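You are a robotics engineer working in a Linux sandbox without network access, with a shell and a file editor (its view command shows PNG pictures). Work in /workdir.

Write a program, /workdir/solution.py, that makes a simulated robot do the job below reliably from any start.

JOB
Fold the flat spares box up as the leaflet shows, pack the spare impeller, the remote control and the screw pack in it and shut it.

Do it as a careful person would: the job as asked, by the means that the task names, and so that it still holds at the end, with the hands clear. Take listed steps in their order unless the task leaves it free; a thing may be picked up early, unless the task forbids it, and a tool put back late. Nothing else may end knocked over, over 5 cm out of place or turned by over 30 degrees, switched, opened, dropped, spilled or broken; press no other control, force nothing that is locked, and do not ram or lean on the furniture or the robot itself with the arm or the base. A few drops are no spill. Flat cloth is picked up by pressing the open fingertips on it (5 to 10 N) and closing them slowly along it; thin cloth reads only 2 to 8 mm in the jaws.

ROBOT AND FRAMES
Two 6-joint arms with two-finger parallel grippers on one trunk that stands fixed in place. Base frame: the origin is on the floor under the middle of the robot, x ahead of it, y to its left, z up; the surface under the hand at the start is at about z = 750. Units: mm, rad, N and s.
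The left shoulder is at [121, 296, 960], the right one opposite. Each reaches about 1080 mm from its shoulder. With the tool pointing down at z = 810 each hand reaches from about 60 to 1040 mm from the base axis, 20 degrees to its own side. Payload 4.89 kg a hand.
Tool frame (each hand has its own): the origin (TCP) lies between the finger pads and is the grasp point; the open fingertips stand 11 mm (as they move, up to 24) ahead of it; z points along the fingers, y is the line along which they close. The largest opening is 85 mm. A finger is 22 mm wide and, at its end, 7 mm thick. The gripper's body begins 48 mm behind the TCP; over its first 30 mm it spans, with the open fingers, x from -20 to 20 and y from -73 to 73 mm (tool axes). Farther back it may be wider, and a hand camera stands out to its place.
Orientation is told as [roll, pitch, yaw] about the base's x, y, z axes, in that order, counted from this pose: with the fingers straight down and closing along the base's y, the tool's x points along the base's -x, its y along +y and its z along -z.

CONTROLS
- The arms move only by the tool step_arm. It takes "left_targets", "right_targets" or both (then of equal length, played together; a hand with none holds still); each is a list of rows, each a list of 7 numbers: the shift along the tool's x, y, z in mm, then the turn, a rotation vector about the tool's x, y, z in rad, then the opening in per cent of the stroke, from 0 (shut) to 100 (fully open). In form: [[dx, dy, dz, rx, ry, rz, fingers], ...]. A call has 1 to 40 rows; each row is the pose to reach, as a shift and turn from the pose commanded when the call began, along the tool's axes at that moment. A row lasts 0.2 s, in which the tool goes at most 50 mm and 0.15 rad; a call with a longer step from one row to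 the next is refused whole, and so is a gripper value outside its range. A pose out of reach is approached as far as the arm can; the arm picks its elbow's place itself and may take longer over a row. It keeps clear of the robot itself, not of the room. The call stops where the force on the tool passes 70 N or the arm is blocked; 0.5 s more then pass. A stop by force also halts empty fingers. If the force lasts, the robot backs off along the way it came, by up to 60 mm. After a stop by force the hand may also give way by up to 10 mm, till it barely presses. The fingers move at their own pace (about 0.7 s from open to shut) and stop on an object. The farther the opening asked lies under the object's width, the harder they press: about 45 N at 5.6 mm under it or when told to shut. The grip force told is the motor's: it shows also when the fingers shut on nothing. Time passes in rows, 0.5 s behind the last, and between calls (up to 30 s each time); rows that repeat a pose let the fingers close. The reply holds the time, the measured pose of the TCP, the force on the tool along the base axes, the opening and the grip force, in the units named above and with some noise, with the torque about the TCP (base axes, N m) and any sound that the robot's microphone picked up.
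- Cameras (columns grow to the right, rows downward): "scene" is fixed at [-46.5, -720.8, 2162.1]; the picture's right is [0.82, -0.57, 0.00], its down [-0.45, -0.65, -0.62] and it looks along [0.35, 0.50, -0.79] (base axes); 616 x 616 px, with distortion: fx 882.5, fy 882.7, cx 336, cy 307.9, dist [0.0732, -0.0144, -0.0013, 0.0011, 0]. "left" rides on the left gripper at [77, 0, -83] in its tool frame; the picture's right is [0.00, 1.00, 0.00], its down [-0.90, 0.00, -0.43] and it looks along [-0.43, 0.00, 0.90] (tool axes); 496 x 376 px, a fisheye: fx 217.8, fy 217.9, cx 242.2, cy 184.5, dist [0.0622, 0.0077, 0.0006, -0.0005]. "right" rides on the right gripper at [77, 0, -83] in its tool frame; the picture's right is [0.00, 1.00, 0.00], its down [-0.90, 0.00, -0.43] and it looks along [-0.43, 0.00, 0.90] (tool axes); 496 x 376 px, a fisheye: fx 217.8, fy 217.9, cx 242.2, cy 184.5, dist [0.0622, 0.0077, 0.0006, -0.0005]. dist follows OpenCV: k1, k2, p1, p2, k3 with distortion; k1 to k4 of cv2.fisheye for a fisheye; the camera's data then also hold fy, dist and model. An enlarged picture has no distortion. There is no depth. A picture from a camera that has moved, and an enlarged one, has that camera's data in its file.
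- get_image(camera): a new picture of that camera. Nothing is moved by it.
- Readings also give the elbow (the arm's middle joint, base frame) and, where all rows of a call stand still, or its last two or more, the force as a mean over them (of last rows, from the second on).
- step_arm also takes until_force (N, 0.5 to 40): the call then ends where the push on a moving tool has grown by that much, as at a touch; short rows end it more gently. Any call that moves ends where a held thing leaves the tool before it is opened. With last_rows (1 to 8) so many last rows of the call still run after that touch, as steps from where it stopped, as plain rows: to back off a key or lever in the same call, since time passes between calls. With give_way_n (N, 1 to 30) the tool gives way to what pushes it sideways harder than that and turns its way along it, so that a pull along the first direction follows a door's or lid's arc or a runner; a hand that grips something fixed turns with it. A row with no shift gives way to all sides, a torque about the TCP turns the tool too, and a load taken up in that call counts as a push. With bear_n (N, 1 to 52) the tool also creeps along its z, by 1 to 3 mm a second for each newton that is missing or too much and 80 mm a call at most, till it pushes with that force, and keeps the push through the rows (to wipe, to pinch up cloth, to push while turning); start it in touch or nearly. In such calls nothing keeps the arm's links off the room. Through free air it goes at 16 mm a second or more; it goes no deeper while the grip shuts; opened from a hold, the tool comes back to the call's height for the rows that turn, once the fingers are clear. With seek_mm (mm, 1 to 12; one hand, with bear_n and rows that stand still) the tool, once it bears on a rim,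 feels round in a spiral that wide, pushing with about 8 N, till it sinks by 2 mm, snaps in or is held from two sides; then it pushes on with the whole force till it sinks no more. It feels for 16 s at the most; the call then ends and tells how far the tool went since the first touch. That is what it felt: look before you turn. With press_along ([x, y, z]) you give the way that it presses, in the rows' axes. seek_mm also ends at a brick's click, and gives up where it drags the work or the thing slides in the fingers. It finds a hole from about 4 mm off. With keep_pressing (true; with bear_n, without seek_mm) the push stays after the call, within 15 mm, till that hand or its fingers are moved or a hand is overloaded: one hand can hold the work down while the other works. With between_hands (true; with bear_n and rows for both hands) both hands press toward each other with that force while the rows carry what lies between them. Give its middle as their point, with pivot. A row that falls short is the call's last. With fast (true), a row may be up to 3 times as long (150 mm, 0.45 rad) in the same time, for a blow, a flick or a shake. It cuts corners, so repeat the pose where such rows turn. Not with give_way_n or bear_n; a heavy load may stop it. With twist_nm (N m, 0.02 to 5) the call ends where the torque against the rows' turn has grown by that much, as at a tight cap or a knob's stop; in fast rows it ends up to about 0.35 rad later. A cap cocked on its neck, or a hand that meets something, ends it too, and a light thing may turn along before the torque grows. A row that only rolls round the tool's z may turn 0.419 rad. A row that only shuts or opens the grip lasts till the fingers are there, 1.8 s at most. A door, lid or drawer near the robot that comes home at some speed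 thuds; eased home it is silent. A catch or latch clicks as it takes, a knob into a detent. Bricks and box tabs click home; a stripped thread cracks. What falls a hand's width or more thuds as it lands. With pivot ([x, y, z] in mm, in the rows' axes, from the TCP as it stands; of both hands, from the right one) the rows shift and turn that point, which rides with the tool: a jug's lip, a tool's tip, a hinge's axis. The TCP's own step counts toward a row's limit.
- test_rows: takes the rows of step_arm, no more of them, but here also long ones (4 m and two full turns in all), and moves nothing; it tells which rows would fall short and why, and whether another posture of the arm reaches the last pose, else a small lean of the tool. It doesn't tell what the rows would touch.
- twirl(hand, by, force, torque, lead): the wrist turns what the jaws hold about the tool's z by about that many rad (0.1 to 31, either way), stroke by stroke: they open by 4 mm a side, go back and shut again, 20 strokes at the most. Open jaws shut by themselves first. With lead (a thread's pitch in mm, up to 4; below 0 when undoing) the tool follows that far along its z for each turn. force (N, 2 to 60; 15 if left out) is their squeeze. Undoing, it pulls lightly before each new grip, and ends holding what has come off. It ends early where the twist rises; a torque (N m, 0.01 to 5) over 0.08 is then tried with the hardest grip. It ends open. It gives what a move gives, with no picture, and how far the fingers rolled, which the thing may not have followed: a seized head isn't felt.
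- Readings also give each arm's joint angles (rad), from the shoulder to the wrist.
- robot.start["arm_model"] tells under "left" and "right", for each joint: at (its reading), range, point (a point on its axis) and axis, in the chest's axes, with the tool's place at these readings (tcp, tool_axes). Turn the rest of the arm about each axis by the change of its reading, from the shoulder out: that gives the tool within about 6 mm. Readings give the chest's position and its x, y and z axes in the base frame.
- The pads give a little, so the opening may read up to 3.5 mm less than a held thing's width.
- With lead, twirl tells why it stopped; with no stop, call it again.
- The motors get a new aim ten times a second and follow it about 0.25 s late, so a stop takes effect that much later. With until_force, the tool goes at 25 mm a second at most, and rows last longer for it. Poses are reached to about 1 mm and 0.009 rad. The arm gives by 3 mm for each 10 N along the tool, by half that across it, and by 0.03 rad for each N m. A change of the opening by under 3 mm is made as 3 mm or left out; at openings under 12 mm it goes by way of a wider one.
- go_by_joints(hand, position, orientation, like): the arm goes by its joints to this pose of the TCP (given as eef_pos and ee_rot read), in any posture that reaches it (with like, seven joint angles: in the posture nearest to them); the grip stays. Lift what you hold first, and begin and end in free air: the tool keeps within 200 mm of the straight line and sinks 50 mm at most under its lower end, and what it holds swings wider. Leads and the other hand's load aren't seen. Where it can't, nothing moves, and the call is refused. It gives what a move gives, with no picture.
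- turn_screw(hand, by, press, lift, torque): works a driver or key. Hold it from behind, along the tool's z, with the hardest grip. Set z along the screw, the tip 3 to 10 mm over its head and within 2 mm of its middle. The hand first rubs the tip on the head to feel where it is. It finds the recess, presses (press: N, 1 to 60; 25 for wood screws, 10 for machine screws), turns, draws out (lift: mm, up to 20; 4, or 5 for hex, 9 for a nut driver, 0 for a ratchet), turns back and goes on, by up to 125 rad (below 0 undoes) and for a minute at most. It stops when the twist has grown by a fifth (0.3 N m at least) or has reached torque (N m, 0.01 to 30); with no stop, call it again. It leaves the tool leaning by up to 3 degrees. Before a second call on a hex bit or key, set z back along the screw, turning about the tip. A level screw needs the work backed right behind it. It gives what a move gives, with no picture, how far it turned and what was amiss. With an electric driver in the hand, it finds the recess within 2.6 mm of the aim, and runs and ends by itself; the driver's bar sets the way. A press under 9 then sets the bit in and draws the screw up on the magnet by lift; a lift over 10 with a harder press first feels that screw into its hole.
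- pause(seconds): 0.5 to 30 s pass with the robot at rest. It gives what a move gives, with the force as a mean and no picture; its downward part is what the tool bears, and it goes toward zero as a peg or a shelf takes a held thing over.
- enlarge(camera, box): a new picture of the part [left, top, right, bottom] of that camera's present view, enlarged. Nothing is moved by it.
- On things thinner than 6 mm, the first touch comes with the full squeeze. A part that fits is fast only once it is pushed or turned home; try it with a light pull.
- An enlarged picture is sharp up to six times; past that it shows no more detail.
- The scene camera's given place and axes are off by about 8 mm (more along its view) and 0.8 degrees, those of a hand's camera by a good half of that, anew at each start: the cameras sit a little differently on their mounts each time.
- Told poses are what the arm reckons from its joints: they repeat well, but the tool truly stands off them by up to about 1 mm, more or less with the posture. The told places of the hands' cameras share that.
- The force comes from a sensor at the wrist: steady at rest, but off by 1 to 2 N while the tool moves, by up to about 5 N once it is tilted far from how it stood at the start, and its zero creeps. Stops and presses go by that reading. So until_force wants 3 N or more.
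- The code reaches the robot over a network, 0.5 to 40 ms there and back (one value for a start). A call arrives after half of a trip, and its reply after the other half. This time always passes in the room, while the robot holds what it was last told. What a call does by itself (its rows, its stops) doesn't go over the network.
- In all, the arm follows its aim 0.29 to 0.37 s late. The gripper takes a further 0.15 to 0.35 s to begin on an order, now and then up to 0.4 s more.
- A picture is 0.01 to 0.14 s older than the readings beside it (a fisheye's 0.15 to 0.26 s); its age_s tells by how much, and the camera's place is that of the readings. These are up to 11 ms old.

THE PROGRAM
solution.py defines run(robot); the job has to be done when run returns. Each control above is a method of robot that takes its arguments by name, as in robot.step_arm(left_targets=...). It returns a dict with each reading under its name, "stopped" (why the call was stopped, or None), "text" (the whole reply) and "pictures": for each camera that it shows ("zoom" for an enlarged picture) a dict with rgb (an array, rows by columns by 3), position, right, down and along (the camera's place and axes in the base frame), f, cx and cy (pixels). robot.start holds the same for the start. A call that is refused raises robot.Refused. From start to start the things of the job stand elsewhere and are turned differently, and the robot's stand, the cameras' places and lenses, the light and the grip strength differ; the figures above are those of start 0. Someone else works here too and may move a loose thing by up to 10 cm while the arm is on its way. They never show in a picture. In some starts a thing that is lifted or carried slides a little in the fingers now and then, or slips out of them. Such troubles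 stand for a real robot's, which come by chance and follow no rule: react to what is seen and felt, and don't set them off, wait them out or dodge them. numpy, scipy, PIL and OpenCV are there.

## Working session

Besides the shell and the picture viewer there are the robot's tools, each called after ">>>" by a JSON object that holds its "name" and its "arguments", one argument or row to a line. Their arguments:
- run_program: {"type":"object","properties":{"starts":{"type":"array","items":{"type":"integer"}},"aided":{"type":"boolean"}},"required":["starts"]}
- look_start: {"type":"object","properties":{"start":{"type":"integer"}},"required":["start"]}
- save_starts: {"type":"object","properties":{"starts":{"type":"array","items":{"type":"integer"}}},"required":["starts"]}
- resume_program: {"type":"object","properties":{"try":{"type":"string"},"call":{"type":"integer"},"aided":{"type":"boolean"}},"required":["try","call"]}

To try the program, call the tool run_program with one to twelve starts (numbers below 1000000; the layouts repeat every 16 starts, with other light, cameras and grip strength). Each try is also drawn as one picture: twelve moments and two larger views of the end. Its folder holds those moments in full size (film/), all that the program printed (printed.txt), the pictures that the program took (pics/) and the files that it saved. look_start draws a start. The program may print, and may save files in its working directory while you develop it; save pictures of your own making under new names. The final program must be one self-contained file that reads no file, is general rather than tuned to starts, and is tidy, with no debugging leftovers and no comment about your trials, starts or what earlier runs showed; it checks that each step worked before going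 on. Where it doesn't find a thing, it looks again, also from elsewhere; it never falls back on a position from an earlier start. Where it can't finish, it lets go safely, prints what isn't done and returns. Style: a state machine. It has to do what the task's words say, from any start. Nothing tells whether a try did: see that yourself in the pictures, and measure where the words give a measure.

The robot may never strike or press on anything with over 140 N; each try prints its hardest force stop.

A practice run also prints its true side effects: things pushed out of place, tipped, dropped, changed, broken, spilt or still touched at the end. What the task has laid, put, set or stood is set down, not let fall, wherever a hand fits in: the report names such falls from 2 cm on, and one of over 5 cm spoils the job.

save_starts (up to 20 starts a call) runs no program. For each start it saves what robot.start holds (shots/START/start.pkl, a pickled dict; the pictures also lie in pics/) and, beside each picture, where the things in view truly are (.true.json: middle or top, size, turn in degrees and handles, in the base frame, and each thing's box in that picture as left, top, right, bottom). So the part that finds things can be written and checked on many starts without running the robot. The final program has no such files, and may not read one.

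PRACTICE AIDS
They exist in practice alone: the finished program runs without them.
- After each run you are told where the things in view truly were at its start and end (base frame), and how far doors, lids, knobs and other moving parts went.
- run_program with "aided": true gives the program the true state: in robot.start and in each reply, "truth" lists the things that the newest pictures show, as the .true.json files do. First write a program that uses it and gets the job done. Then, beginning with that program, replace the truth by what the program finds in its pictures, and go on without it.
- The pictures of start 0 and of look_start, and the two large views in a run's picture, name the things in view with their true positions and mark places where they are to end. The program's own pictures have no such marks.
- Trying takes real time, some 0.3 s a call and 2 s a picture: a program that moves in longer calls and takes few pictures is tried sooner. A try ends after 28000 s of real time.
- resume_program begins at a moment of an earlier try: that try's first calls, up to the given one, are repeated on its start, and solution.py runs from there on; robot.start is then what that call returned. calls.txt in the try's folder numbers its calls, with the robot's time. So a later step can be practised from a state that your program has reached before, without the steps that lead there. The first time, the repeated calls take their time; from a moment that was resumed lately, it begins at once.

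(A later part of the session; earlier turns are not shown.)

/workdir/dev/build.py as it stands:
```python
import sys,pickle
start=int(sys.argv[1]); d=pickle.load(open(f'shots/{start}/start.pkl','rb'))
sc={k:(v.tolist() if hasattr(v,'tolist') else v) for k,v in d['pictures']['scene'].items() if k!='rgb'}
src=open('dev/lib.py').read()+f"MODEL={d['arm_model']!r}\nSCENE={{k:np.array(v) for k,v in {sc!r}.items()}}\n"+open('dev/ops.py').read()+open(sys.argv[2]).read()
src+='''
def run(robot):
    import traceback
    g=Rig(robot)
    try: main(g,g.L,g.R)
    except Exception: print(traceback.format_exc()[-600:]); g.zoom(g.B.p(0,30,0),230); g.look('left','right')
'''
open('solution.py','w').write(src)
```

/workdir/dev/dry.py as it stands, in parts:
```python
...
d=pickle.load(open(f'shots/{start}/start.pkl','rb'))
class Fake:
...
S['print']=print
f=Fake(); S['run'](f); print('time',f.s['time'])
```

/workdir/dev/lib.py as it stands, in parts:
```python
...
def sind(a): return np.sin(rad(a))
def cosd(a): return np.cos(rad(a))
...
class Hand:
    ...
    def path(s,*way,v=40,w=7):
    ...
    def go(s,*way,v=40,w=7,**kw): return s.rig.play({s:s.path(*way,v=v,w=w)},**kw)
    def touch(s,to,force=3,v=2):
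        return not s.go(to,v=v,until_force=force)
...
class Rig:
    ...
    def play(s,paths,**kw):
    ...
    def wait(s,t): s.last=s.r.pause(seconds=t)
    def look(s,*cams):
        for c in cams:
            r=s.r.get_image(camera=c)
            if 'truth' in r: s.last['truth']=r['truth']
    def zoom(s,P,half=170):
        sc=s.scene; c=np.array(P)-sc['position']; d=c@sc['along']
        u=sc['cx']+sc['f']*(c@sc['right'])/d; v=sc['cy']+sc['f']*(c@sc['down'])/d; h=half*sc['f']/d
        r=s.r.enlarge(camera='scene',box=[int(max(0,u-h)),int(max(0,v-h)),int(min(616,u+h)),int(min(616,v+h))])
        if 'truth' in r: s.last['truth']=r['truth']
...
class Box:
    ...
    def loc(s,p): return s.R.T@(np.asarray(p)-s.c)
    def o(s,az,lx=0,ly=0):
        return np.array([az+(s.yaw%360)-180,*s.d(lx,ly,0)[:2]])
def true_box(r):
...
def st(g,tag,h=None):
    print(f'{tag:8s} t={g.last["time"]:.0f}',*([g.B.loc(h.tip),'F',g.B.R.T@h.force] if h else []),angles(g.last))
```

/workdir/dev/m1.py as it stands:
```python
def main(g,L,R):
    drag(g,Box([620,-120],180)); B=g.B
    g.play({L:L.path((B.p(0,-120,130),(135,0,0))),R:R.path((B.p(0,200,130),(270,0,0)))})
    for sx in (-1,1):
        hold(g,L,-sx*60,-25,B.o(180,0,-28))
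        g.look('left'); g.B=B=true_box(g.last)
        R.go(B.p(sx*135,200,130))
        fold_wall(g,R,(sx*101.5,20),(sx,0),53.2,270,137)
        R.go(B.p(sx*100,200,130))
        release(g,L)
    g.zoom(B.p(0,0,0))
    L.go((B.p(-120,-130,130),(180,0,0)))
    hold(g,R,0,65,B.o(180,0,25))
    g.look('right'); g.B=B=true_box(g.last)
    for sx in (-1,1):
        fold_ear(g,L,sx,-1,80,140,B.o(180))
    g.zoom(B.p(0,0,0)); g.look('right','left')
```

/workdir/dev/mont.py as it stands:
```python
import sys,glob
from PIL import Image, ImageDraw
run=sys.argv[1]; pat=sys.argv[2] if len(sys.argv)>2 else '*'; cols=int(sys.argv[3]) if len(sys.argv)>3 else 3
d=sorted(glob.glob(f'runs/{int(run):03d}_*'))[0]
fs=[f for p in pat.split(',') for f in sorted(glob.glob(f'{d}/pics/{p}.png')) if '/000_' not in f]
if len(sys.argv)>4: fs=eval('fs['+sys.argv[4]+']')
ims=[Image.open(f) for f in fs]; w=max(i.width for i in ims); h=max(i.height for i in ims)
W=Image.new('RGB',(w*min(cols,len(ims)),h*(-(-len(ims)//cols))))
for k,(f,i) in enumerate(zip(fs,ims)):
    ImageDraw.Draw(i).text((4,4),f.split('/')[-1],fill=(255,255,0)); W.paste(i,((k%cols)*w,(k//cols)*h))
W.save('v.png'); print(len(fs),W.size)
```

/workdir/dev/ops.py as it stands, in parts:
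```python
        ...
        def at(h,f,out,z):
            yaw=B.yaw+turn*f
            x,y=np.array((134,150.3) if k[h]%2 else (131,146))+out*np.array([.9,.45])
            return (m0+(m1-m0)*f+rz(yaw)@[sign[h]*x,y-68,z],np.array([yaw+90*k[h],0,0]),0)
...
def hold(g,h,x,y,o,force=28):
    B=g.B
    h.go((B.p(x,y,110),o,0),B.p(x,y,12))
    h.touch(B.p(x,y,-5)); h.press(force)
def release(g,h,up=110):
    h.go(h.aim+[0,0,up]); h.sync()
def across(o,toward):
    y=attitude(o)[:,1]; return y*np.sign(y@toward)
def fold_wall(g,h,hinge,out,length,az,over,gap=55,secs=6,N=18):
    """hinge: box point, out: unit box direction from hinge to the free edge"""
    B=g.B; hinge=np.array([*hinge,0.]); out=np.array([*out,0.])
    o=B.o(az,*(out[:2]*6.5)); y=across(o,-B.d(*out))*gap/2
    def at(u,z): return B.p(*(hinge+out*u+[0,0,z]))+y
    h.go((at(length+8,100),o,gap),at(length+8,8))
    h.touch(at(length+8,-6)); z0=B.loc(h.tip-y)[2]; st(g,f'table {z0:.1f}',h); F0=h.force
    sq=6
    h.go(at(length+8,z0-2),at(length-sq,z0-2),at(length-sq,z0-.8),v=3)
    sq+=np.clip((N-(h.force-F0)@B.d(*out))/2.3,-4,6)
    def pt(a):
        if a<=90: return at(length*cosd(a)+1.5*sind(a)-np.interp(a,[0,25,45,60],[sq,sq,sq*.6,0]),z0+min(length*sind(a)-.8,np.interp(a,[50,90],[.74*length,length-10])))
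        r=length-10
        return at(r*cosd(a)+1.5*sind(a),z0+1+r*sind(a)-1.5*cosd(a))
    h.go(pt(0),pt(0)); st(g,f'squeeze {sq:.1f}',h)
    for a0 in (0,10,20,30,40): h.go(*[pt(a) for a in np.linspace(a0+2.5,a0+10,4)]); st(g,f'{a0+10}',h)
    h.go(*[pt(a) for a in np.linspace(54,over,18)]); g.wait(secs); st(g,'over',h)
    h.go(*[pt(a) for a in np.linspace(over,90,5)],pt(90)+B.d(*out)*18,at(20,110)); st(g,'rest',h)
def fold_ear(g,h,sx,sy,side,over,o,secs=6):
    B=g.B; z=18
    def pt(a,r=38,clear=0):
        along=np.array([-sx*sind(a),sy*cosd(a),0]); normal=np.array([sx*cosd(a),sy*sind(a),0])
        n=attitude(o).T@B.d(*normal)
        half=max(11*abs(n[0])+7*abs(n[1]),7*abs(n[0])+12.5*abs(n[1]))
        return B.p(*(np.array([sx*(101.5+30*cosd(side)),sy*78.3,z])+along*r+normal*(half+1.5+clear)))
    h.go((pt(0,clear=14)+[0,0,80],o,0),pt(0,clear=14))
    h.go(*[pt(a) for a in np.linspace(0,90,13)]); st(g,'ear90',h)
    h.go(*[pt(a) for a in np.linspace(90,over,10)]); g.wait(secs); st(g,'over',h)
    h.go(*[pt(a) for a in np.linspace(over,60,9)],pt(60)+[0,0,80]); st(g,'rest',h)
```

```bash
cd /workdir
python3 - <<'E'
s=open('dev/ops.py').read()
a=s.index("    def pt(a):\n        if a<=90"); b=s.index("def fold_ear(")
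s=s[:a]+'''    def arc(a): return at((length-sq)*cosd(a)+1.5*sind(a),z0-.8+(length-sq*.3)*sind(a))
    h.go(arc(0),arc(0)); st(g,f'squeeze {sq:.1f}',h)
    h.go(*[arc(a) for a in np.linspace(3,33,11)],*[None]*4); st(g,'crack',h)
    edge=length-sq+N/2.3
    def pt(a):
        if a<=90: return at(edge*cosd(a)+1.5*sind(a)-np.interp(a,[12,35,60],[5,4,0]),z0+max(0.5,length*sind(a)-10))
        r=length-11
        return at(r*cosd(a)+1.5*sind(a),z0+1+r*sind(a)-1.5*cosd(a))
    h.go(*[arc(a) for a in (25,17)],at(length+5,8),at(length+5,z0+.5),v=10); st(g,'set',h)
    h.go(pt(12),pt(12),v=4); st(g,'under',h)
    h.go(*[pt(a) for a in np.linspace(15,45,11)]); st(g,'45',h)
    h.go(*[pt(a) for a in np.linspace(49,over,20)]); g.wait(secs); st(g,'over',h)
    h.go(*[pt(a) for a in np.linspace(over,90,5)],pt(90)+B.d(*out)*18,at(20,110)); st(g,'rest',h)
'''+s[b:]
open('dev/ops.py','w').write(s)
E
python3 dev/build.py 3 dev/m1.py; python3 dev/dry.py 3
```

```text
time 119.69999999999997
```

>>> {"name": "resume_program", "arguments": {
  "try": "017_start3",
  "call": 12,
  "aided": true
}}

```text
start 3: the program ran to its end; ended at 148 s after 59 calls; force stops 0; side effects: kit box is still touched; picture: runs/019_start3/film.png
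truly, at the start (base frame, mm): flat spares box middle [619.0, 110.0, 751.0], turned 156.0 degrees; spare impeller middle [980.0, 269.0, 760.0], turned -56.0 degrees; flat spares box inside top [618.0, 108.0, 753.0], turned 156.0 degrees; remote control middle [641.0, 405.0, 758.0], turned -117.0 degrees; screw pack middle [742.0, 425.0, 760.0], turned 108.0 degrees; flat spares box right front ear middle [545.0, 260.0, 751.0], turned to -0.0 degrees (shut 90.0, open 0.0); flat spares box lid middle [533.0, -83.0, 751.0], turned to 0.0 degrees (shut 90.0, open 0.0); flat spares box back wall middle [575.0, 11.0, 751.0], turned to -0.0 degrees (shut 90.0, open 0.0); flat spares box left lid wing middle [639.0, -134.0, 751.0], turned to 0.0 degrees (shut 90.0, open 0.0); flat spares box right lid wing middle [425.0, -39.0, 751.0], turned to 0.0 degrees (shut 90.0, open 0.0); flat spares box left back ear middle [692.0, -40.0, 751.0], turned to 0.0 degrees (shut 90.0, open 0.0); flat spares box lid flap middle [493.0, -173.0, 751.0], turned to 0.0 degrees (shut 90.0, open 0.0); flat spares box right back ear middle [458.0, 64.0, 751.0], turned to 0.0 degrees (shut 90.0, open 0.0); flat spares box inner wall middle [687.0, 263.0, 751.0], turned to -0.0 degrees (shut 90.0, open 0.0); flat spares box wall top middle [675.0, 236.0, 751.0], turned to -0.0 degrees (shut 90.0, open 0.0); flat spares box front wall middle [663.0, 209.0, 751.0], turned to -0.0 degrees (shut 90.0, open 0.0)
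truly, at the end (base frame, mm): flat spares box middle [620.0, -118.0, 751.0], turned -179.0 degrees; spare impeller middle [980.0, 269.0, 760.0], turned -56.0 degrees; flat spares box inside top [620.0, -119.0, 753.0], turned -179.0 degrees; remote control middle [641.0, 405.0, 758.0], turned -117.0 degrees; screw pack middle [742.0, 425.0, 760.0], turned 108.0 degrees; flat spares box back wall middle [622.0, -226.0, 751.0], turned to 0.0 degrees (shut 90.0, open 0.0); flat spares box right front ear middle [536.0, -37.0, 785.0], turned to 82.1 degrees (shut 90.0, open 0.0); flat spares box right back ear middle [513.0, -228.0, 777.0], turned to 0.0 degrees (shut 90.0, open 0.0); flat spares box left back ear middle [731.0, -223.0, 777.0], turned to 0.0 degrees (shut 90.0, open 0.0); flat spares box right side middle [510.0, -120.0, 777.0], turned to 73.3 degrees (shut 90.0, open 0.0); flat spares box left side middle [728.0, -115.0, 777.0], turned to 74.0 degrees (shut 90.0, open 0.0); flat spares box lid middle [625.0, -329.0, 752.0], turned to -0.0 degrees (shut 90.0, open 0.0); flat spares box front wall middle [617.0, -9.0, 752.0], turned to -0.0 degrees (shut 90.0, open 0.0); flat spares box wall top middle [616.0, 21.0, 752.0], turned to 0.8 degrees (shut 90.0, open 0.0); flat spares box inner wall middle [616.0, 50.0, 752.0], turned to 0.0 degrees (shut 90.0, open 0.0); flat spares box left front ear middle [699.0, -33.0, 785.0], turned to 81.7 degrees (shut 90.0, open 0.0)
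truly, parts that move: flat spares box right front ear turns from 90 (shut) to 0 (open) degrees: -0 at the start, -0 to 140 on the way, 82.1 at the end; flat spares box lid turns from 90 (shut) to 0 (open) degrees: 0 at the start, 0 to 0 on the way, -0 at the end; flat spares box back wall turns from 90 (shut) to 0 (open) degrees: -0 at the start, -0 to -0 on the way, 0 at the end; flat spares box left lid wing turns from 90 (shut) to 0 (open) degrees: 0 at the start, 0 to 0 on the way, 0 at the end; flat spares box right lid wing turns from 90 (shut) to 0 (open) degrees: 0 at the start, 0 to 0 on the way, 0 at the end; flat spares box left back ear turns from 90 (shut) to 0 (open) degrees: 0 at the start, 0 to 0 on the way, 0 at the end; flat spares box lid flap turns from 90 (shut) to 0 (open) degrees: 0 at the start, 0 to 0 on the way, 0 at the end; flat spares box right back ear turns from 90 (shut) to 0 (open) degrees: 0 at the start, 0 to 0 on the way, 0 at the end
```

```bash
cd /workdir; d=$(ls -d runs/* | tail -1); cat $d/log.txt; python3 dev/mont.py 19 '*zoom,*right,*left' 4
```

```text
drag     t=21  box(616,-117,1;181,t0)
table 0.7 t=35 [-136.1   20.8    3.8] F [-1.2 -0.6  2.3]  box(616,-117,0;181,t0)
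squeeze 8.6 t=38 [-125.    20.7    5. ] F [-18.3   0.3   0.6] ls=2 box(616,-117,0;181,t0)
crack    t=42 [-116.4   20.8   32.1] F [-11.6   1.    3.1] ls=33 box(616,-117,0;181,t0)
set      t=44 [-131.6   20.     4.3] F [-0.5 -0.8  0.9] ls=12 box(616,-117,0;181,t0)
under    t=45 [-123.4   20.2    6.6] F [-9.1 -1.2  1.6] ls=14 box(616,-117,0;181,t0)
45       t=48 [-110.7   20.4   31.1] F [-4.9 -0.7 -0.6] ls=45 box(616,-117,0;181,t0)
over     t=59 [-44.6  20.1  36.5] F [-1.5 -0.1  3.9] ls=133 box(616,-117,0;181,t0)
rest     t=62 [-94.4  19.9 112.7] F [-0.7 -1.1  0.2] ls=78 box(616,-117,0;181,t0)
table 0.8 t=76 [135.6  19.3   3.9] F [1.5 0.5 0.9] ls=78 box(616,-117,0;181,t0)
squeeze 8.9 t=78 [123.8  20.8   3.1] F [15.9  1.9  3.2] ls=78 box(617,-117,0;181,t0)
crack    t=82 [116.4  21.   29.8] F [11.4  1.5  1.4] ls=78 rs=30 box(618,-117,0;181,t0)
set      t=84 [131.7  20.5   4.8] F [-0.1  0.1 -0.2] ls=78 rs=12 box(618,-117,0;181,t0)
under    t=85 [122.3  20.5   4.8] F [ 6.5  1.5 -0.4] ls=78 rs=12 box(618,-117,0;181,t0)
45       t=88 [111.   20.4  30.2] F [ 4.1  1.4 -2.7] ls=78 rs=42 box(618,-117,0;181,t0)
over     t=99 [44.2 20.1 35.9] F [2.6 1.6 2.7] ls=78 rs=132 box(618,-118,0;181,t0)
rest     t=101 [ 93.7  20.4 113.5] F [ 0.7  0.3 -0.2] ls=78 rs=77 box(618,-118,0;181,t0)
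ear90    t=119 [-68.3 -92.   18.3] F [-0.8 -1.1  0.1] lfe=92 ls=92 rs=77 wt=1 box(619,-118,0;181,t0)
over     t=128 [-70.6 -58.7  18.3] F [ 0.2 -0.6  0.2] lfe=140 ls=75 rs=77 wt=1 box(619,-118,0;181,t0)
rest     t=131 [ -81.1 -111.5   99. ] F [-0.4  0.2  0.1] lfe=82 ls=74 rs=77 wt=1 box(619,-118,0;181,t0)
ear90    t=136 [ 69.2 -91.5  18.5] F [ 1.1 -1.3 -0.6] lfe=82 ls=74 rfe=93 rs=92 wt=1 box(619,-118,0;181,t0)
over     t=145 [ 70.6 -58.   18.6] F [-0.9 -0.5  0.2] lfe=82 ls=74 rfe=140 rs=75 wt=1 box(620,-118,0;181,t0)
rest     t=148 [  82.6 -110.5   98.7] F [ 0.   0.4 -0.1] lfe=82 ls=74 rfe=82 rs=73 wt=1 box(620,-118,0;181,t0)
9 (2464, 1848)
```

```bash
cd /workdir; python3 dev/mont.py 19 '*zoom,*right,*left' 3 '1:2'; ls runs/019_start3/pics/*.png | tail -4; python3 - <<'E'
from PIL import Image
import glob
fs=sorted(glob.glob('/workdir/runs/019_start3/pics/*.png'))[-3:]
W=Image.new('RGB',(616+496,752))
W.paste(Image.open(fs[0]),(0,0)); W.paste(Image.open(fs[1]),(616,0)); W.paste(Image.open(fs[2]),(616,376)); W.save('/workdir/v.png')
E
cat > dev/last3.py <<'E'
from PIL import Image
import glob,sys
d=sorted(glob.glob('/workdir/runs/*'))[-1]
fs=sorted(glob.glob(d+'/pics/*.png'))[-3:]
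W=Image.new('RGB',(616+496,752))
W.paste(Image.open(fs[0]),(0,0)); W.paste(Image.open(fs[1]),(616,0)); W.paste(Image.open(fs[2]),(616,376)); W.save('/workdir/v.png')
E
```

```text
1 (616, 616)
runs/019_start3/pics/076_right.png
runs/019_start3/pics/091_zoom.png
runs/019_start3/pics/092_right.png
runs/019_start3/pics/093_left.png
```

View /workdir/v.png

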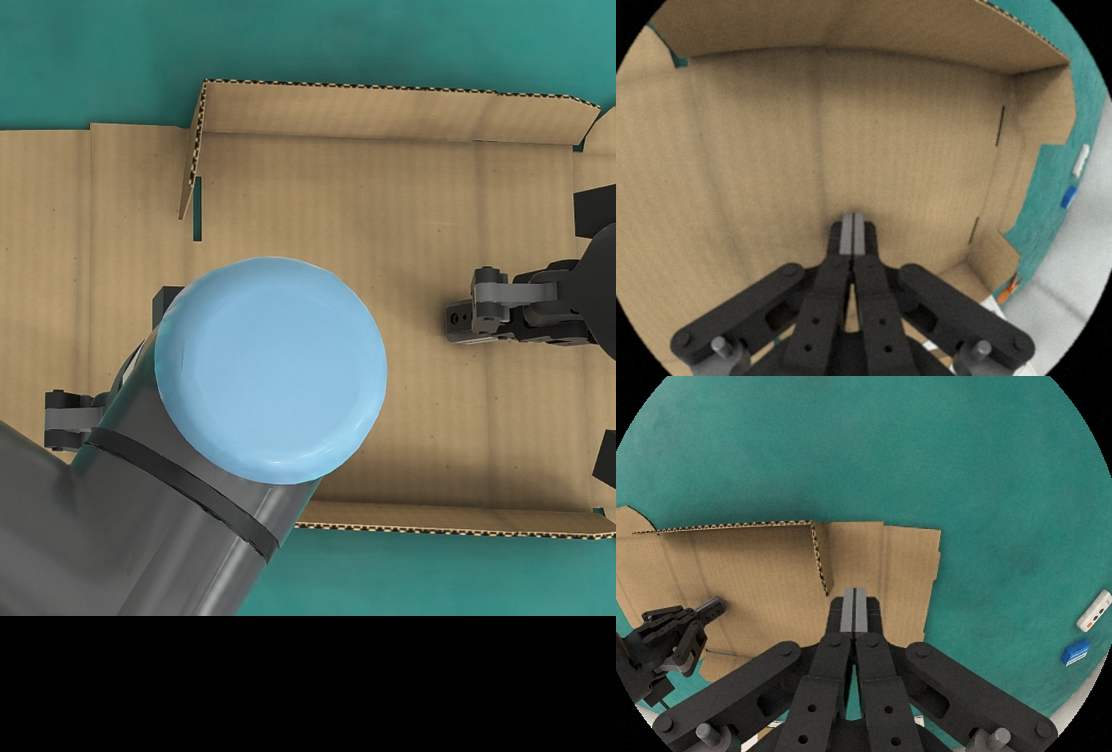

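```bash
cd /workdir
python3 - <<'E'
s=open('dev/ops.py').read()
a=s.index("def fold_wall("); b=s.index("def fold_ear(")
s=s[:a]+'''class Edge:
    """A flat panel's free edge, taken with the inner face of the outer finger."""
    def __init__(s,g,h,hinge,out,length,az,gap=55):
        s.g,s.h,s.length,s.gap=g,h,length,gap; s.B=B=g.B; s.hinge=np.array([*hinge,0.]); s.out=np.array([*out,0.])
        s.o=B.o(az,*(s.out[:2]*6.5)); s.y=across(s.o,-B.d(*s.out))*gap/2; s.z0=0; s.du=0
    def at(s,u,z): return s.B.p(*(s.hinge+s.out*(u+s.du)+[0,0,z+s.z0]))+s.y
    def crack(s,to,N=18):
        g,h,at,length=s.g,s.h,s.at,s.length
        h.go((at(length+8,100),s.o,s.gap),at(length+8,8))
        h.touch(at(length+8,-6)); s.z0=s.B.loc(h.tip-s.y)[2]; F0=h.force
        h.go(at(length+8,-2),at(length-6,-2),at(length-6,-.8),v=3)
        s.du=np.clip((h.force-F0)@s.B.d(*s.out)/2.3-6,-6,4); sq=N/2.3
        def arc(a): return at((length-sq)*cosd(a)+1.5*sind(a),(length-sq*.7)*sind(a)-.8)
        h.go(arc(0),arc(0)); st(g,f'z0 {s.z0:.1f} du {s.du:.1f}',h)
        h.go(*[arc(a) for a in np.arange(3,to+1,3)],*[None]*4); st(g,'crack',h)
        h.go(*[arc(a) for a in np.arange(to,16,-8)],at(length+5,10),at(length+5,.5),v=10); st(g,'set',h)
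def fold_wall(g,h,hinge,out,length,az,over,gap=55,secs=6):
    e=Edge(g,h,hinge,out,length,az,gap); e.crack(33); at=e.at
    def pt(a):
        if a<=90: return at(length*cosd(a)+1.5*sind(a)-np.interp(a,[12,35,60],[5,4,0]),max(0.5,length*sind(a)-10))
        r=length-11
        return at(r*cosd(a)+1.5*sind(a),1+r*sind(a)-1.5*cosd(a))
    h.go(pt(12),pt(12),v=4)
    h.go(*[pt(a) for a in np.linspace(15,45,11)]); st(g,'45',h)
    h.go(*[pt(a) for a in np.linspace(49,over,20)]); g.wait(secs); st(g,'over',h)
    h.go(*[pt(a) for a in np.linspace(over,90,5)],at(20,length-8),at(20,110)); st(g,'rest',h)
def chain(t1,t23,r):
    """(y,z) of the point on the inner wall's outer face, r from its crease"""
    p=np.array([-81.5,1.5])
    for l,a in ((53.2,t1),(6.6,t1+t23/2),(r,t1+t23)): p=p+l*np.array([-cosd(a),sind(a)])
    return p+1.5*np.array([-sind(a),-cosd(a)])
def raise_front(g,h):
    e=Edge(g,h,(0,-138),(0,-1),54.7,180); e.crack(48)
    def pt(t1,t23,sq):
        tilt=t1+t23
        if tilt<96: y,z=chain(t1,t23,51.4)+[sq,-10]
        else: y,z=chain(t1,t23,41.4)
        return e.at(-138-y,max(z,.5))
    h.go(pt(0,11,3),pt(0,11,3),v=4); st(g,'under',h)
    K=np.array([(0,11,3),(6,22,3),(15,35,3),(30,42,2),(50,45,0),(70,48,0),(90,52,0),(90,80,0),(90,110,0)])
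    for a,b in zip(K,K[1:]):
        h.go(*[pt(*(a+(b-a)*f)) for f in np.linspace(0,1,7)[1:]]); st(g,str(b[:2]),h)
    g.wait(5); st(g,'held',h); g.zoom(g.B.p(0,-40,0))
    h.go(*[pt(90,t,0) for t in (95,80,65)],e.at(-50,110),e.at(-20,125)); st(g,'rest',h)
'''+s[b:]
open('dev/ops.py','w').write(s)
E
cat > dev/m4.py <<'E'
def main(g,L,R):
    g.look('left','right'); g.B=B=true_box(g.last)
    release(g,R,20); hold(g,R,0,25,B.o(180,0,33)); g.look('right'); g.B=B=true_box(g.last)
    raise_front(g,L)
    g.zoom(B.p(0,-40,0)); g.look('right','left')
E
python3 - <<'E'
s=open('/workdir/dev/dry.py').read()
s=s.replace("f=Fake(); S['run'](f)","""f=Fake()
if len(sys.argv)>2:
    def m0(g,L,R):
        B=g.B=S['Box']([620,-120],180); g.play({L:L.path((B.p(0,-150,130),(180,0,0),0)),R:R.path((B.p(0,150,130),(180,0,25),0))})
        m1(g,L,R)
    m1=S['main']; S['main']=m0
S['run'](f)""")
open('/workdir/dev/dry.py','w').write(s)
E
python3 dev/build.py 3 dev/m4.py; python3 dev/dry.py 3 r; tail -4 runs/019_start3/calls.txt
```

```text
   near 22 f2-links [('left', array([620., -70., 868.]))]
   near -13 f2-links [('left', array([ 620., -104.,  860.]))]
Traceback (most recent call last):
  File "<string>", line 259, in run
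  File "/workdir/dev/dry.py", line 38, in m0
    m1(g,L,R)
    ~~^^^^^^^
  File "<string>", line 253, in main
  File "<string>", line 236, in raise_front
  File "<string>", line 89, in go
  File "<string>", line 113, in play
  File "<string>", line 109, in guard
RuntimeError: arms

time 31.7
68 148.1 s step_arm
69 148.2 s enlarge
70 148.2 s get_image
71 148.2 s get_image
```

```bash
cd /workdir; sed -i 's/e=Edge(g,h,(0,-138),(0,-1),54.7,180)/e=Edge(g,h,(0,-138),(0,-1),54.7,180,36)/; s/e.at(-50,110),e.at(-20,125)/e.at(-65,105),e.at(-20,125)/' dev/ops.py; sed -i 's/hold(g,R,0,25,B.o(180,0,33))/hold(g,R,0,38,B.o(180,0,35))/' dev/m4.py; python3 dev/build.py 3 dev/m4.py; python3 dev/dry.py 3 r
```

```text
   near 23 f2-links [('left', array([620., -94., 862.]))]
   near 7 knuck-links [('left', array([ 620., -105.,  843.]))]
   near 0 knuck-links [('left', array([ 620., -105.,  821.]))]
Traceback (most recent call last):
  File "<string>", line 259, in run
  File "/workdir/dev/dry.py", line 38, in m0
    m1(g,L,R)
    ~~^^^^^^^
  File "<string>", line 253, in main
  File "<string>", line 236, in raise_front
  File "<string>", line 89, in go
  File "<string>", line 113, in play
  File "<string>", line 109, in guard
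RuntimeError: arms

time 35.300000000000004
```

```bash
cd /workdir; python3 - <<'E'
s=open('dev/ops.py').read()
a=s.index("def raise_front("); b=s.index("def fold_ear(")
s=s[:a]+'''def jaw(B,O,lean,gap):
    """waypoint with the outer fingertip at (y,z)=O"""
    return (B.p(0,O[0]+gap/2*cosd(lean),O[1]+gap/2*sind(lean)),B.o(180,0,-lean),gap)
def raise_front(g,h):
    e=Edge(g,h,(0,-138),(0,-1),54.7,180,36); e.crack(48); B=g.B
    def pt(t1,t23,sq,lean):
        tilt=t1+t23
        if tilt<90+lean: y,z=chain(t1,t23,51.4)+[sq,0]-10*np.array([-sind(lean),cosd(lean)])
        else: y,z=chain(t1,t23,41.4)+[0,7*max(0,sind(tilt-180+lean))*0+7*sind(lean)*(tilt>170)]
        return jaw(B,(y-e.du,max(z,.5)+e.z0),lean,36)
    h.go(pt(0,11,3,6.5),pt(0,11,3,6.5),v=4); st(g,'under',h)
    K=np.array([(0,11,3,6.5),(6,22,3,6.5),(15,35,3,6.5),(30,42,2,6.5),(50,45,0,10),(70,48,0,18),(90,52,0,26),(90,80,0,30),(90,110,0,30)])
    for a,b in zip(K,K[1:]):
        h.go(*[pt(*(a+(b-a)*f)) for f in np.linspace(0,1,7)[1:]]); st(g,str(b[:2]),h)
    g.wait(5); st(g,'held',h); g.zoom(g.B.p(0,-40,0))
    h.go(*[pt(90,t,0,30) for t in (95,80,65)],jaw(B,(-75,105),35,36),jaw(B,(-130,115),45,36)); st(g,'rest',h)
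'''+s[b:]
open('dev/ops.py','w').write(s)
E
python3 dev/build.py 3 dev/m4.py; python3 dev/dry.py 3 r
```

```text
   near 23 f2-links [('left', array([620., -94., 847.]))]
   near 22 f2-links [('left', array([620., -94., 828.]))]
   near 22 f2-links [('left', array([620.,  13., 894.]))]
time 43.900000000000006
```

>>> {"name": "resume_program", "arguments": {
  "try": "019_start3",
  "call": 68,
  "aided": true
}}

```text
start 3: the program ran to its end; ended at 191 s after 28 calls; force stops 0; side effects: kit box is still touched; picture: runs/020_start3/film.png
truly, at the start (base frame, mm): flat spares box middle [619.0, 110.0, 751.0], turned 156.0 degrees; spare impeller middle [980.0, 269.0, 760.0], turned -56.0 degrees; flat spares box inside top [618.0, 108.0, 753.0], turned 156.0 degrees; remote control middle [641.0, 405.0, 758.0], turned -117.0 degrees; screw pack middle [742.0, 425.0, 760.0], turned 108.0 degrees; flat spares box right front ear middle [545.0, 260.0, 751.0], turned to -0.0 degrees (shut 90.0, open 0.0); flat spares box lid middle [533.0, -83.0, 751.0], turned to 0.0 degrees (shut 90.0, open 0.0); flat spares box back wall middle [575.0, 11.0, 751.0], turned to -0.0 degrees (shut 90.0, open 0.0); flat spares box left lid wing middle [639.0, -134.0, 751.0], turned to 0.0 degrees (shut 90.0, open 0.0); flat spares box right lid wing middle [425.0, -39.0, 751.0], turned to 0.0 degrees (shut 90.0, open 0.0); flat spares box left back ear middle [692.0, -40.0, 751.0], turned to 0.0 degrees (shut 90.0, open 0.0); flat spares box lid flap middle [493.0, -173.0, 751.0], turned to 0.0 degrees (shut 90.0, open 0.0); flat spares box right back ear middle [458.0, 64.0, 751.0], turned to 0.0 degrees (shut 90.0, open 0.0); flat spares box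 inner wall middle [687.0, 263.0, 751.0], turned to -0.0 degrees (shut 90.0, open 0.0); flat spares box wall top middle [675.0, 236.0, 751.0], turned to -0.0 degrees (shut 90.0, open 0.0); flat spares box front wall middle [663.0, 209.0, 751.0], turned to -0.0 degrees (shut 90.0, open 0.0)
truly, at the end (base frame, mm): flat spares box middle [621.0, -119.0, 751.0], turned -178.0 degrees; spare impeller middle [980.0, 269.0, 760.0], turned -56.0 degrees; flat spares box inside top [621.0, -120.0, 753.0], turned -178.0 degrees; remote control middle [641.0, 405.0, 758.0], turned -117.0 degrees; screw pack middle [742.0, 425.0, 760.0], turned 108.0 degrees; flat spares box back wall middle [624.0, -227.0, 751.0], turned to 0.0 degrees (shut 90.0, open 0.0); flat spares box inner wall middle [617.0, -6.0, 828.0], turned to 15.9 degrees (shut 90.0, open 0.0); flat spares box wall top middle [617.0, -7.0, 799.0], turned to 18.4 degrees (shut 90.0, open 0.0); flat spares box left side middle [730.0, -116.0, 777.0], turned to 71.6 degrees (shut 90.0, open 0.0); flat spares box right side middle [511.0, -122.0, 777.0], turned to 72.0 degrees (shut 90.0, open 0.0); flat spares box left back ear middle [733.0, -223.0, 777.0], turned to 0.0 degrees (shut 90.0, open 0.0); flat spares box right back ear middle [514.0, -229.0, 777.0], turned to 0.0 degrees (shut 90.0, open 0.0); flat spares box front wall middle [618.0, -22.0, 774.0], turned to 56.0 degrees (shut 90.0, open 0.0); flat spares box left front ear middle [701.0, -34.0, 786.0], turned to 81.7 degrees (shut 90.0, open 0.0); flat spares box right front ear middle [536.0, -39.0, 786.0], turned to 82.1 degrees (shut 90.0, open 0.0); flat spares box lid middle [626.0, -330.0, 752.0], turned to -0.0 degrees (shut 90.0, open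 0.0)
truly, parts that move: flat spares box right front ear turns from 90 (shut) to 0 (open) degrees: -0 at the start, -0 to 140 on the way, 82.1 at the end; flat spares box lid turns from 90 (shut) to 0 (open) degrees: 0 at the start, 0 to 0 on the way, -0 at the end; flat spares box back wall turns from 90 (shut) to 0 (open) degrees: -0 at the start, -0 to -0 on the way, 0 at the end; flat spares box left lid wing turns from 90 (shut) to 0 (open) degrees: 0 at the start, 0 to 0 on the way, 0 at the end; flat spares box right lid wing turns from 90 (shut) to 0 (open) degrees: 0 at the start, 0 to 0 on the way, 0 at the end; flat spares box left back ear turns from 90 (shut) to 0 (open) degrees: 0 at the start, 0 to 0 on the way, 0 at the end; flat spares box lid flap turns from 90 (shut) to 0 (open) degrees: 0 at the start, 0 to 0 on the way, 0 at the end; flat spares box right back ear turns from 90 (shut) to 0 (open) degrees: 0 at the start, 0 to 0 on the way, 0 at the end
```

```bash
cd /workdir; d=$(ls -d runs/* | tail -1); cat $d/log.txt; python3 dev/last3.py
```

```text
z0 0.2 du -1.2 t=160 [  -1.1 -172.4    1.7] F [ -0.8 -16.4   1.3] lfe=82 ls=74 rfe=82 rs=73 wt=1 box(620,-118,0;181,t0)
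crack    t=165 [  -1.3 -156.    40.6] F [  3.3 -11.4   6.1] iw=29 lfe=82 ls=74 rfe=82 rs=73 wt=18 box(620,-119,0;181,t0)
set      t=167 [  -0.1 -179.1    3. ] F [ 1.5 -0.1  2. ] iw=7 lfe=82 ls=74 rfe=82 rs=73 wt=1 box(620,-119,0;181,t0)
under    t=168 [  -0.6 -171.2    3.4] F [ 0.7 -5.4  0.7] iw=8 lfe=82 ls=74 rfe=82 rs=73 wt=3 box(620,-119,0;181,t0)
[ 6. 22.] t=170 [  -0.5 -165.6   24.1] F [-0.7 -4.2  0.3] fw=3 iw=17 lfe=82 ls=74 rfe=82 rs=73 wt=10 box(620,-119,0;181,t0)
[15. 35.] t=172 [  -0.6 -150.8   49.4] F [ 0.1 -3.7  0.1] fw=12 iw=24 lfe=82 ls=74 rfe=82 rs=73 wt=16 box(620,-119,0;182,t0)
[30. 42.] t=174 [  -0.6 -128.3   74.2] F [-0.4 -3.2  0. ] fw=30 iw=26 lfe=82 ls=74 rfe=82 rs=73 wt=18 box(620,-119,0;182,t0)
[50. 45.] t=176 [ -0.4 -95.1  94.1] F [ 1.4 -2.   0.7] fw=54 iw=24 lfe=82 ls=74 rfe=82 rs=73 wt=16 box(620,-119,0;182,t0)
[70. 48.] t=178 [ -0.5 -64.1 102.3] F [ 1.9 -1.   0.4] fw=75 iw=21 lfe=84 ls=74 rfe=84 rs=73 wt=14 box(620,-119,0;182,t0)
[90. 52.] t=179 [ -0.5 -30.9  96.6] F [ 2.6 -2.4  0.5] fw=95 iw=22 lfe=110 ls=74 rfe=109 rs=73 wt=16 box(620,-119,0;182,t0)
[90. 80.] t=181 [ -0.6 -21.3  81.3] F [ 2.3 -1.9  4.2] fw=97 iw=30 lfe=116 ls=72 rfe=118 rs=72 wt=32 box(620,-119,0;182,t0)
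[ 90. 110.] t=184 [ -1.7 -20.9  61.2] F [ 2.8 -1.4  2.4] fw=98 iw=32 lfe=125 ls=72 rfe=125 rs=72 wt=36 box(621,-119,0;182,t0)
held     t=189 [ -1.8 -20.9  61.2] F [ 2.5 -1.2  2.3] fw=98 iw=32 lfe=125 ls=72 rfe=125 rs=72 wt=36 box(621,-119,0;182,t0)
rest     t=191 [  -0.6 -117.7  128.4] F [ 3.   1.6 -1.9] fw=56 iw=16 lfe=82 ls=72 rfe=82 rs=72 wt=18 box(621,-119,0;182,t0)
```

```bash
cd /workdir; ls runs/020_start3/film; python3 - <<'E'
from PIL import Image
import glob
d='/workdir/runs/020_start3'
fs=sorted(glob.glob(d+'/pics/*zoom.png'))[-2:]
W=Image.new('RGB',(1232,616))
for i,f in enumerate(fs): W.paste(Image.open(f),(616*i,0))
W.save('v.png')
E
```

```text
00_19s.png
01_34s.png
02_48s.png
03_65s.png
04_78s.png
05_93s.png
06_106s.png
07_119s.png
08_136s.png
09_154s.png
10_174s.png
11_191s.png
```

View /workdir/v.png

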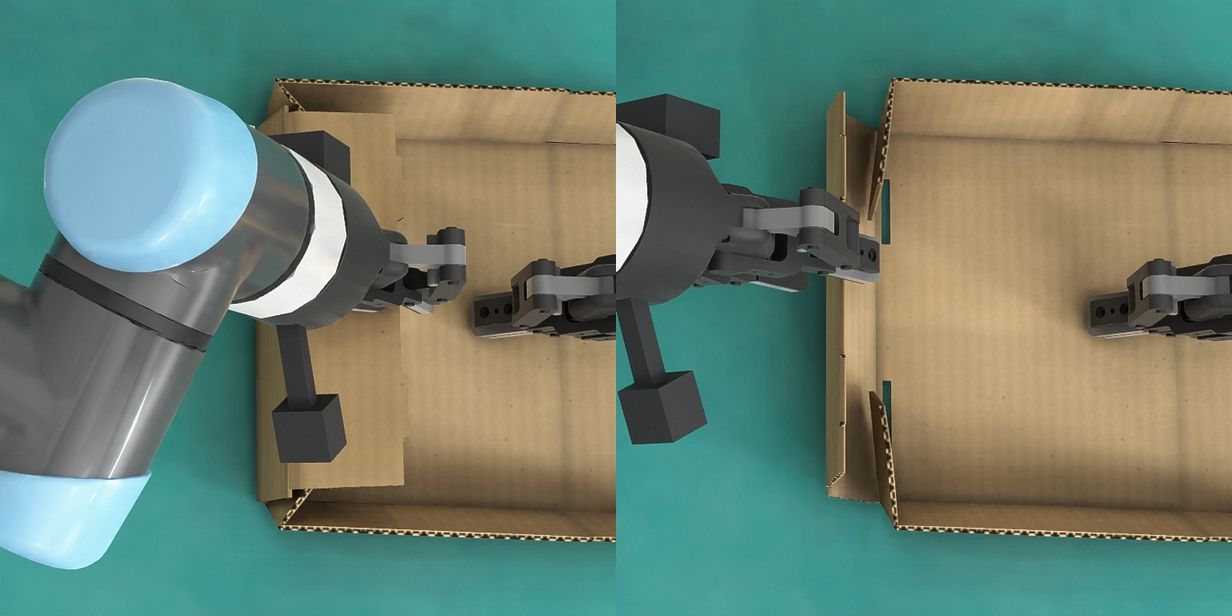

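```bash
cd /workdir
python3 - <<'E'
s=open('dev/ops.py').read()
a=s.index("    K=np.array([(0,11,3,6.5)"); b=s.index("def fold_ear(")
s=s[:a]+'''    K=np.array([(0,11,3,6.5),(6,22,3,6.5),(15,35,3,6.5),(30,42,2,6.5),(50,42,0,10),(70,40,0,18),(89,38,0,22)])
    W=[pt(*(a+(b-a)*f)) for a,b in zip(K,K[1:]) for f in np.linspace(0,1,6)[1:]]
    h.go(*W); g.wait(2); st(g,'raised',h)
    h.go(*W[-2:-12:-2],jaw(B,(-150,95),20,36),jaw(B,(-150,115),20,36),jaw(B,(-150,115),20,0)); st(g,'rest',h)
def curl_front(g,h):
    B=g.B; lean=20
    def pt(t1,t23,r,off=0):
        a=t1+t23; n=np.array([-sind(a),-cosd(a)])
        y,z=chain(t1,t23,r)+n*(off+7*abs(n@[cosd(lean),sind(lean)]))
        return (B.p(0,y,z),B.o(180,0,-lean),0)
    h.go(pt(45,15,42,25),v=25)
    K=np.array([(45,15,42),(84,32,44),(85,60,43),(85,80,41),(85,100,39),(86,120,36),(87,135,33)])
    for a,b in zip(K,K[1:]):
        h.go(*[pt(*(a+(b-a)*f)) for f in np.linspace(0,1,9 if a[0]<50 else 6)[1:]]); st(g,str(b[:2]),h)
    g.wait(5); st(g,'held',h); g.zoom(g.B.p(0,-40,0))
    h.go(*[pt(*k) for k in K[:2:-1]],pt(75,65,43),pt(60,60,43,15),v=12); st(g,'rest',h)
'''+s[b:]
open('dev/ops.py','w').write(s)
E
sed -i 's/    raise_front(g,L)/    raise_front(g,L); curl_front(g,L)/' dev/m4.py;  python3 dev/build.py 3 dev/m4.py; python3 dev/dry.py 3 r
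```

```text
time 53.00000000000001
```

>>> {"name": "resume_program", "arguments": {
  "try": "019_start3",
  "call": 68,
  "aided": true
}}

```text
start 3: the program ran to its end; ended at 201 s after 30 calls; force stops 0; side effects: kit box is still touched; picture: runs/021_start3/film.png
truly, at the start (base frame, mm): flat spares box middle [619.0, 110.0, 751.0], turned 156.0 degrees; spare impeller middle [980.0, 269.0, 760.0], turned -56.0 degrees; flat spares box inside top [618.0, 108.0, 753.0], turned 156.0 degrees; remote control middle [641.0, 405.0, 758.0], turned -117.0 degrees; screw pack middle [742.0, 425.0, 760.0], turned 108.0 degrees; flat spares box right front ear middle [545.0, 260.0, 751.0], turned to -0.0 degrees (shut 90.0, open 0.0); flat spares box lid middle [533.0, -83.0, 751.0], turned to 0.0 degrees (shut 90.0, open 0.0); flat spares box back wall middle [575.0, 11.0, 751.0], turned to -0.0 degrees (shut 90.0, open 0.0); flat spares box left lid wing middle [639.0, -134.0, 751.0], turned to 0.0 degrees (shut 90.0, open 0.0); flat spares box right lid wing middle [425.0, -39.0, 751.0], turned to 0.0 degrees (shut 90.0, open 0.0); flat spares box left back ear middle [692.0, -40.0, 751.0], turned to 0.0 degrees (shut 90.0, open 0.0); flat spares box lid flap middle [493.0, -173.0, 751.0], turned to 0.0 degrees (shut 90.0, open 0.0); flat spares box right back ear middle [458.0, 64.0, 751.0], turned to 0.0 degrees (shut 90.0, open 0.0); flat spares box inner wall middle [687.0, 263.0, 751.0], turned to -0.0 degrees (shut 90.0, open 0.0); flat spares box wall top middle [675.0, 236.0, 751.0], turned to -0.0 degrees (shut 90.0, open 0.0); flat spares box front wall middle [663.0, 209.0, 751.0], turned to -0.0 degrees (shut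 90.0, open 0.0)
truly, at the end (base frame, mm): flat spares box middle [621.0, -118.0, 751.0], turned -178.0 degrees; spare impeller middle [980.0, 269.0, 760.0], turned -56.0 degrees; flat spares box inside top [621.0, -120.0, 753.0], turned -178.0 degrees; remote control middle [641.0, 405.0, 758.0], turned -117.0 degrees; screw pack middle [742.0, 425.0, 760.0], turned 108.0 degrees; flat spares box inner wall middle [618.0, -12.0, 826.0], turned to 32.6 degrees (shut 90.0, open 0.0); flat spares box back wall middle [624.0, -227.0, 751.0], turned to 0.0 degrees (shut 90.0, open 0.0); flat spares box wall top middle [618.0, -5.0, 798.0], turned to 22.3 degrees (shut 90.0, open 0.0); flat spares box front wall middle [618.0, -21.0, 773.0], turned to 53.6 degrees (shut 90.0, open 0.0); flat spares box left side middle [728.0, -115.0, 778.0], turned to 77.9 degrees (shut 90.0, open 0.0); flat spares box right side middle [513.0, -121.0, 778.0], turned to 77.3 degrees (shut 90.0, open 0.0); flat spares box left back ear middle [731.0, -223.0, 777.0], turned to 0.0 degrees (shut 90.0, open 0.0); flat spares box right back ear middle [516.0, -229.0, 777.0], turned to 0.0 degrees (shut 90.0, open 0.0); flat spares box left front ear middle [697.0, -34.0, 784.0], turned to 81.7 degrees (shut 90.0, open 0.0); flat spares box right front ear middle [539.0, -38.0, 784.0], turned to 82.1 degrees (shut 90.0, open 0.0); flat spares box lid middle [627.0, -330.0, 752.0], turned to -0.0 degrees (shut 90.0, open 0.0)
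truly, parts that move: flat spares box right front ear turns from 90 (shut) to 0 (open) degrees: -0 at the start, -0 to 115.3 on the way, 82.1 at the end; flat spares box lid turns from 90 (shut) to 0 (open) degrees: 0 at the start, 0 to 0 on the way, -0 at the end; flat spares box back wall turns from 90 (shut) to 0 (open) degrees: -0 at the start, -0 to -0 on the way, 0 at the end; flat spares box left lid wing turns from 90 (shut) to 0 (open) degrees: 0 at the start, 0 to 0 on the way, 0 at the end; flat spares box right lid wing turns from 90 (shut) to 0 (open) degrees: 0 at the start, 0 to 0 on the way, 0 at the end; flat spares box left back ear turns from 90 (shut) to 0 (open) degrees: 0 at the start, 0 to 0 on the way, 0 at the end; flat spares box lid flap turns from 90 (shut) to 0 (open) degrees: 0 at the start, 0 to 0 on the way, 0 at the end; flat spares box right back ear turns from 90 (shut) to 0 (open) degrees: 0 at the start, 0 to 0 on the way, 0 at the end
```

```bash
cd /workdir; d=$(ls -d runs/* | tail -1); cat $d/log.txt; cat > dev/zz.py <<'E'
from PIL import Image
import glob,sys
d=sorted(glob.glob('/workdir/runs/*'))[-1]
n=int(sys.argv[1]) if len(sys.argv)>1 else 2
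fs=sorted(glob.glob(d+'/pics/*zoom.png'))[-n:]
k=616 if n<3 else 450
W=Image.new('RGB',(k*min(n,3),k*(-(-n//3))))
for i,f in enumerate(fs): W.paste(Image.open(f).resize((k,k)),(k*(i%3),k*(i//3)))
W.save('/workdir/v.png')
E
python3 dev/zz.py
```

```text
z0 0.1 du -0.5 t=160 [  -1.  -172.2    1.9] F [ -0.5 -16.7   1.6] lfe=82 ls=74 rfe=82 rs=73 wt=1 box(620,-118,0;181,t0)
crack    t=165 [  -1.2 -156.5   40.3] F [  3.2 -12.    6.1] iw=18 lfe=82 ls=74 rfe=82 rs=73 wt=28 box(620,-119,0;181,t0)
set      t=167 [   0.1 -179.6    3. ] F [ 0.2 -0.2  2.2] iw=2 lfe=82 ls=74 rfe=82 rs=73 wt=5 box(620,-119,0;181,t0)
under    t=168 [  -0.5 -171.5    3.2] F [ 0.4 -5.7  0.5] iw=2 lfe=82 ls=74 rfe=82 rs=73 wt=6 box(620,-119,0;181,t0)
raised   t=177 [ -0.8 -39.8 103.2] F [ 2.7 -1.1 -0.6] fw=90 iw=11 lfe=94 ls=74 rfe=94 rs=73 wt=21 box(620,-119,0;182,t0)
rest     t=180 [  -0.2 -149.9  114.8] F [ 1.5  0.9 -1. ] fw=47 iw=6 lfe=82 ls=74 rfe=82 rs=73 wt=12 box(620,-119,0;182,t0)
[84 32]  t=184 [ -0.3 -72.7 103.9] F [ 1.3 -0.8 -1.4] fw=86 iw=8 lfe=88 ls=74 rfe=88 rs=73 wt=16 box(621,-119,0;182,t0)
[85 60]  t=186 [ -0.8 -50.2  89.5] F [ 2.  -0.7  1.7] fw=94 iw=14 lfe=102 ls=74 rfe=102 rs=73 wt=26 box(621,-119,0;182,t0)
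[85 80]  t=187 [ -0.9 -42.7  76.5] F [1.7 0.8 4.8] fw=95 iw=18 lfe=110 ls=74 rfe=110 rs=74 wt=38 box(621,-119,0;182,t0)
[ 85 100] t=189 [ -1.2 -40.6  67.2] F [ 2.8  2.9 11.7] fw=95 iw=23 lfe=115 ls=77 rfe=115 rs=77 wt=48 box(621,-119,0;182,t0)
[ 86 120] t=190 [ -1.1 -40.5  63.2] F [ 4.6  8.2 27. ] fw=95 iw=42 lfe=115 ls=78 rfe=115 rs=78 wt=38 box(621,-119,0;182,t0)
[ 87 135] t=192 [ -1.2 -41.4  60.8] F [ 5.3 13.6 35.2] fw=94 iw=55 lfe=114 ls=79 rfe=115 rs=79 wt=31 box(621,-119,0;182,t0)
held     t=198 [ -1.3 -42.6  57.9] F [ 4.7 11.4 30.2] fw=93 iw=60 lfe=114 ls=82 rfe=115 rs=82 wt=33 box(621,-118,0;182,t0)
rest     t=201 [  -0.4 -104.9  101.8] F [ 1.7  1.  -1.5] fw=54 iw=33 lfe=82 ls=78 rfe=82 rs=77 wt=22 box(621,-118,0;182,t0)
```

```bash
cd /workdir; python3 - <<'E'
s=open('dev/ops.py').read()
a=s.index("def curl_front("); b=s.index("def fold_ear(")
s=s[:a]+'''def curl_front(g,h):
    B=g.B
    def pt(y,z,lean): return (B.p(0,y,z),B.o(180,0,-lean),0)
    h.go(pt(-175,90,20),v=25)
    h.go(pt(-150,85,20),pt(-115,100,20),pt(-75,106,20),v=12); st(g,'up',h)
    for k in [(-50,93,20),(-42,82,20),(-47,75,20),(-51,69,20),(-50,62,15),(-49,54,10),(-49,46,5),(-51,38,0),(-54,31,-3),(-58,25,-5),(-61,21,-5),(-64,19,-5),(-67,18,-5)]:
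        h.go(pt(*k),v=4); st(g,str(k[:2]),h)
        if np.linalg.norm(h.force)>24: break
    g.zoom(g.B.p(0,-40,0))
    h.go(pt(-45,25,0),pt(-45,70,10),pt(-70,120,20),v=12); st(g,'rest',h)
'''+s[b:]
open('dev/ops.py','w').write(s)
E
sed -i 's/hold(g,R,0,38,/hold(g,R,0,45,/' dev/m4.py;  python3 dev/build.py 3 dev/m4.py; python3 dev/dry.py 3 r
```

```text
   near 21 links-links [('left', array([620., -67., 805.]))]
   near 20 links-links [('left', array([620., -64., 799.]))]
   near 21 links-links [('left', array([620., -61., 795.]))]
   near 22 links-links [('left', array([620., -42., 892.]))]
time 54.00000000000001
```

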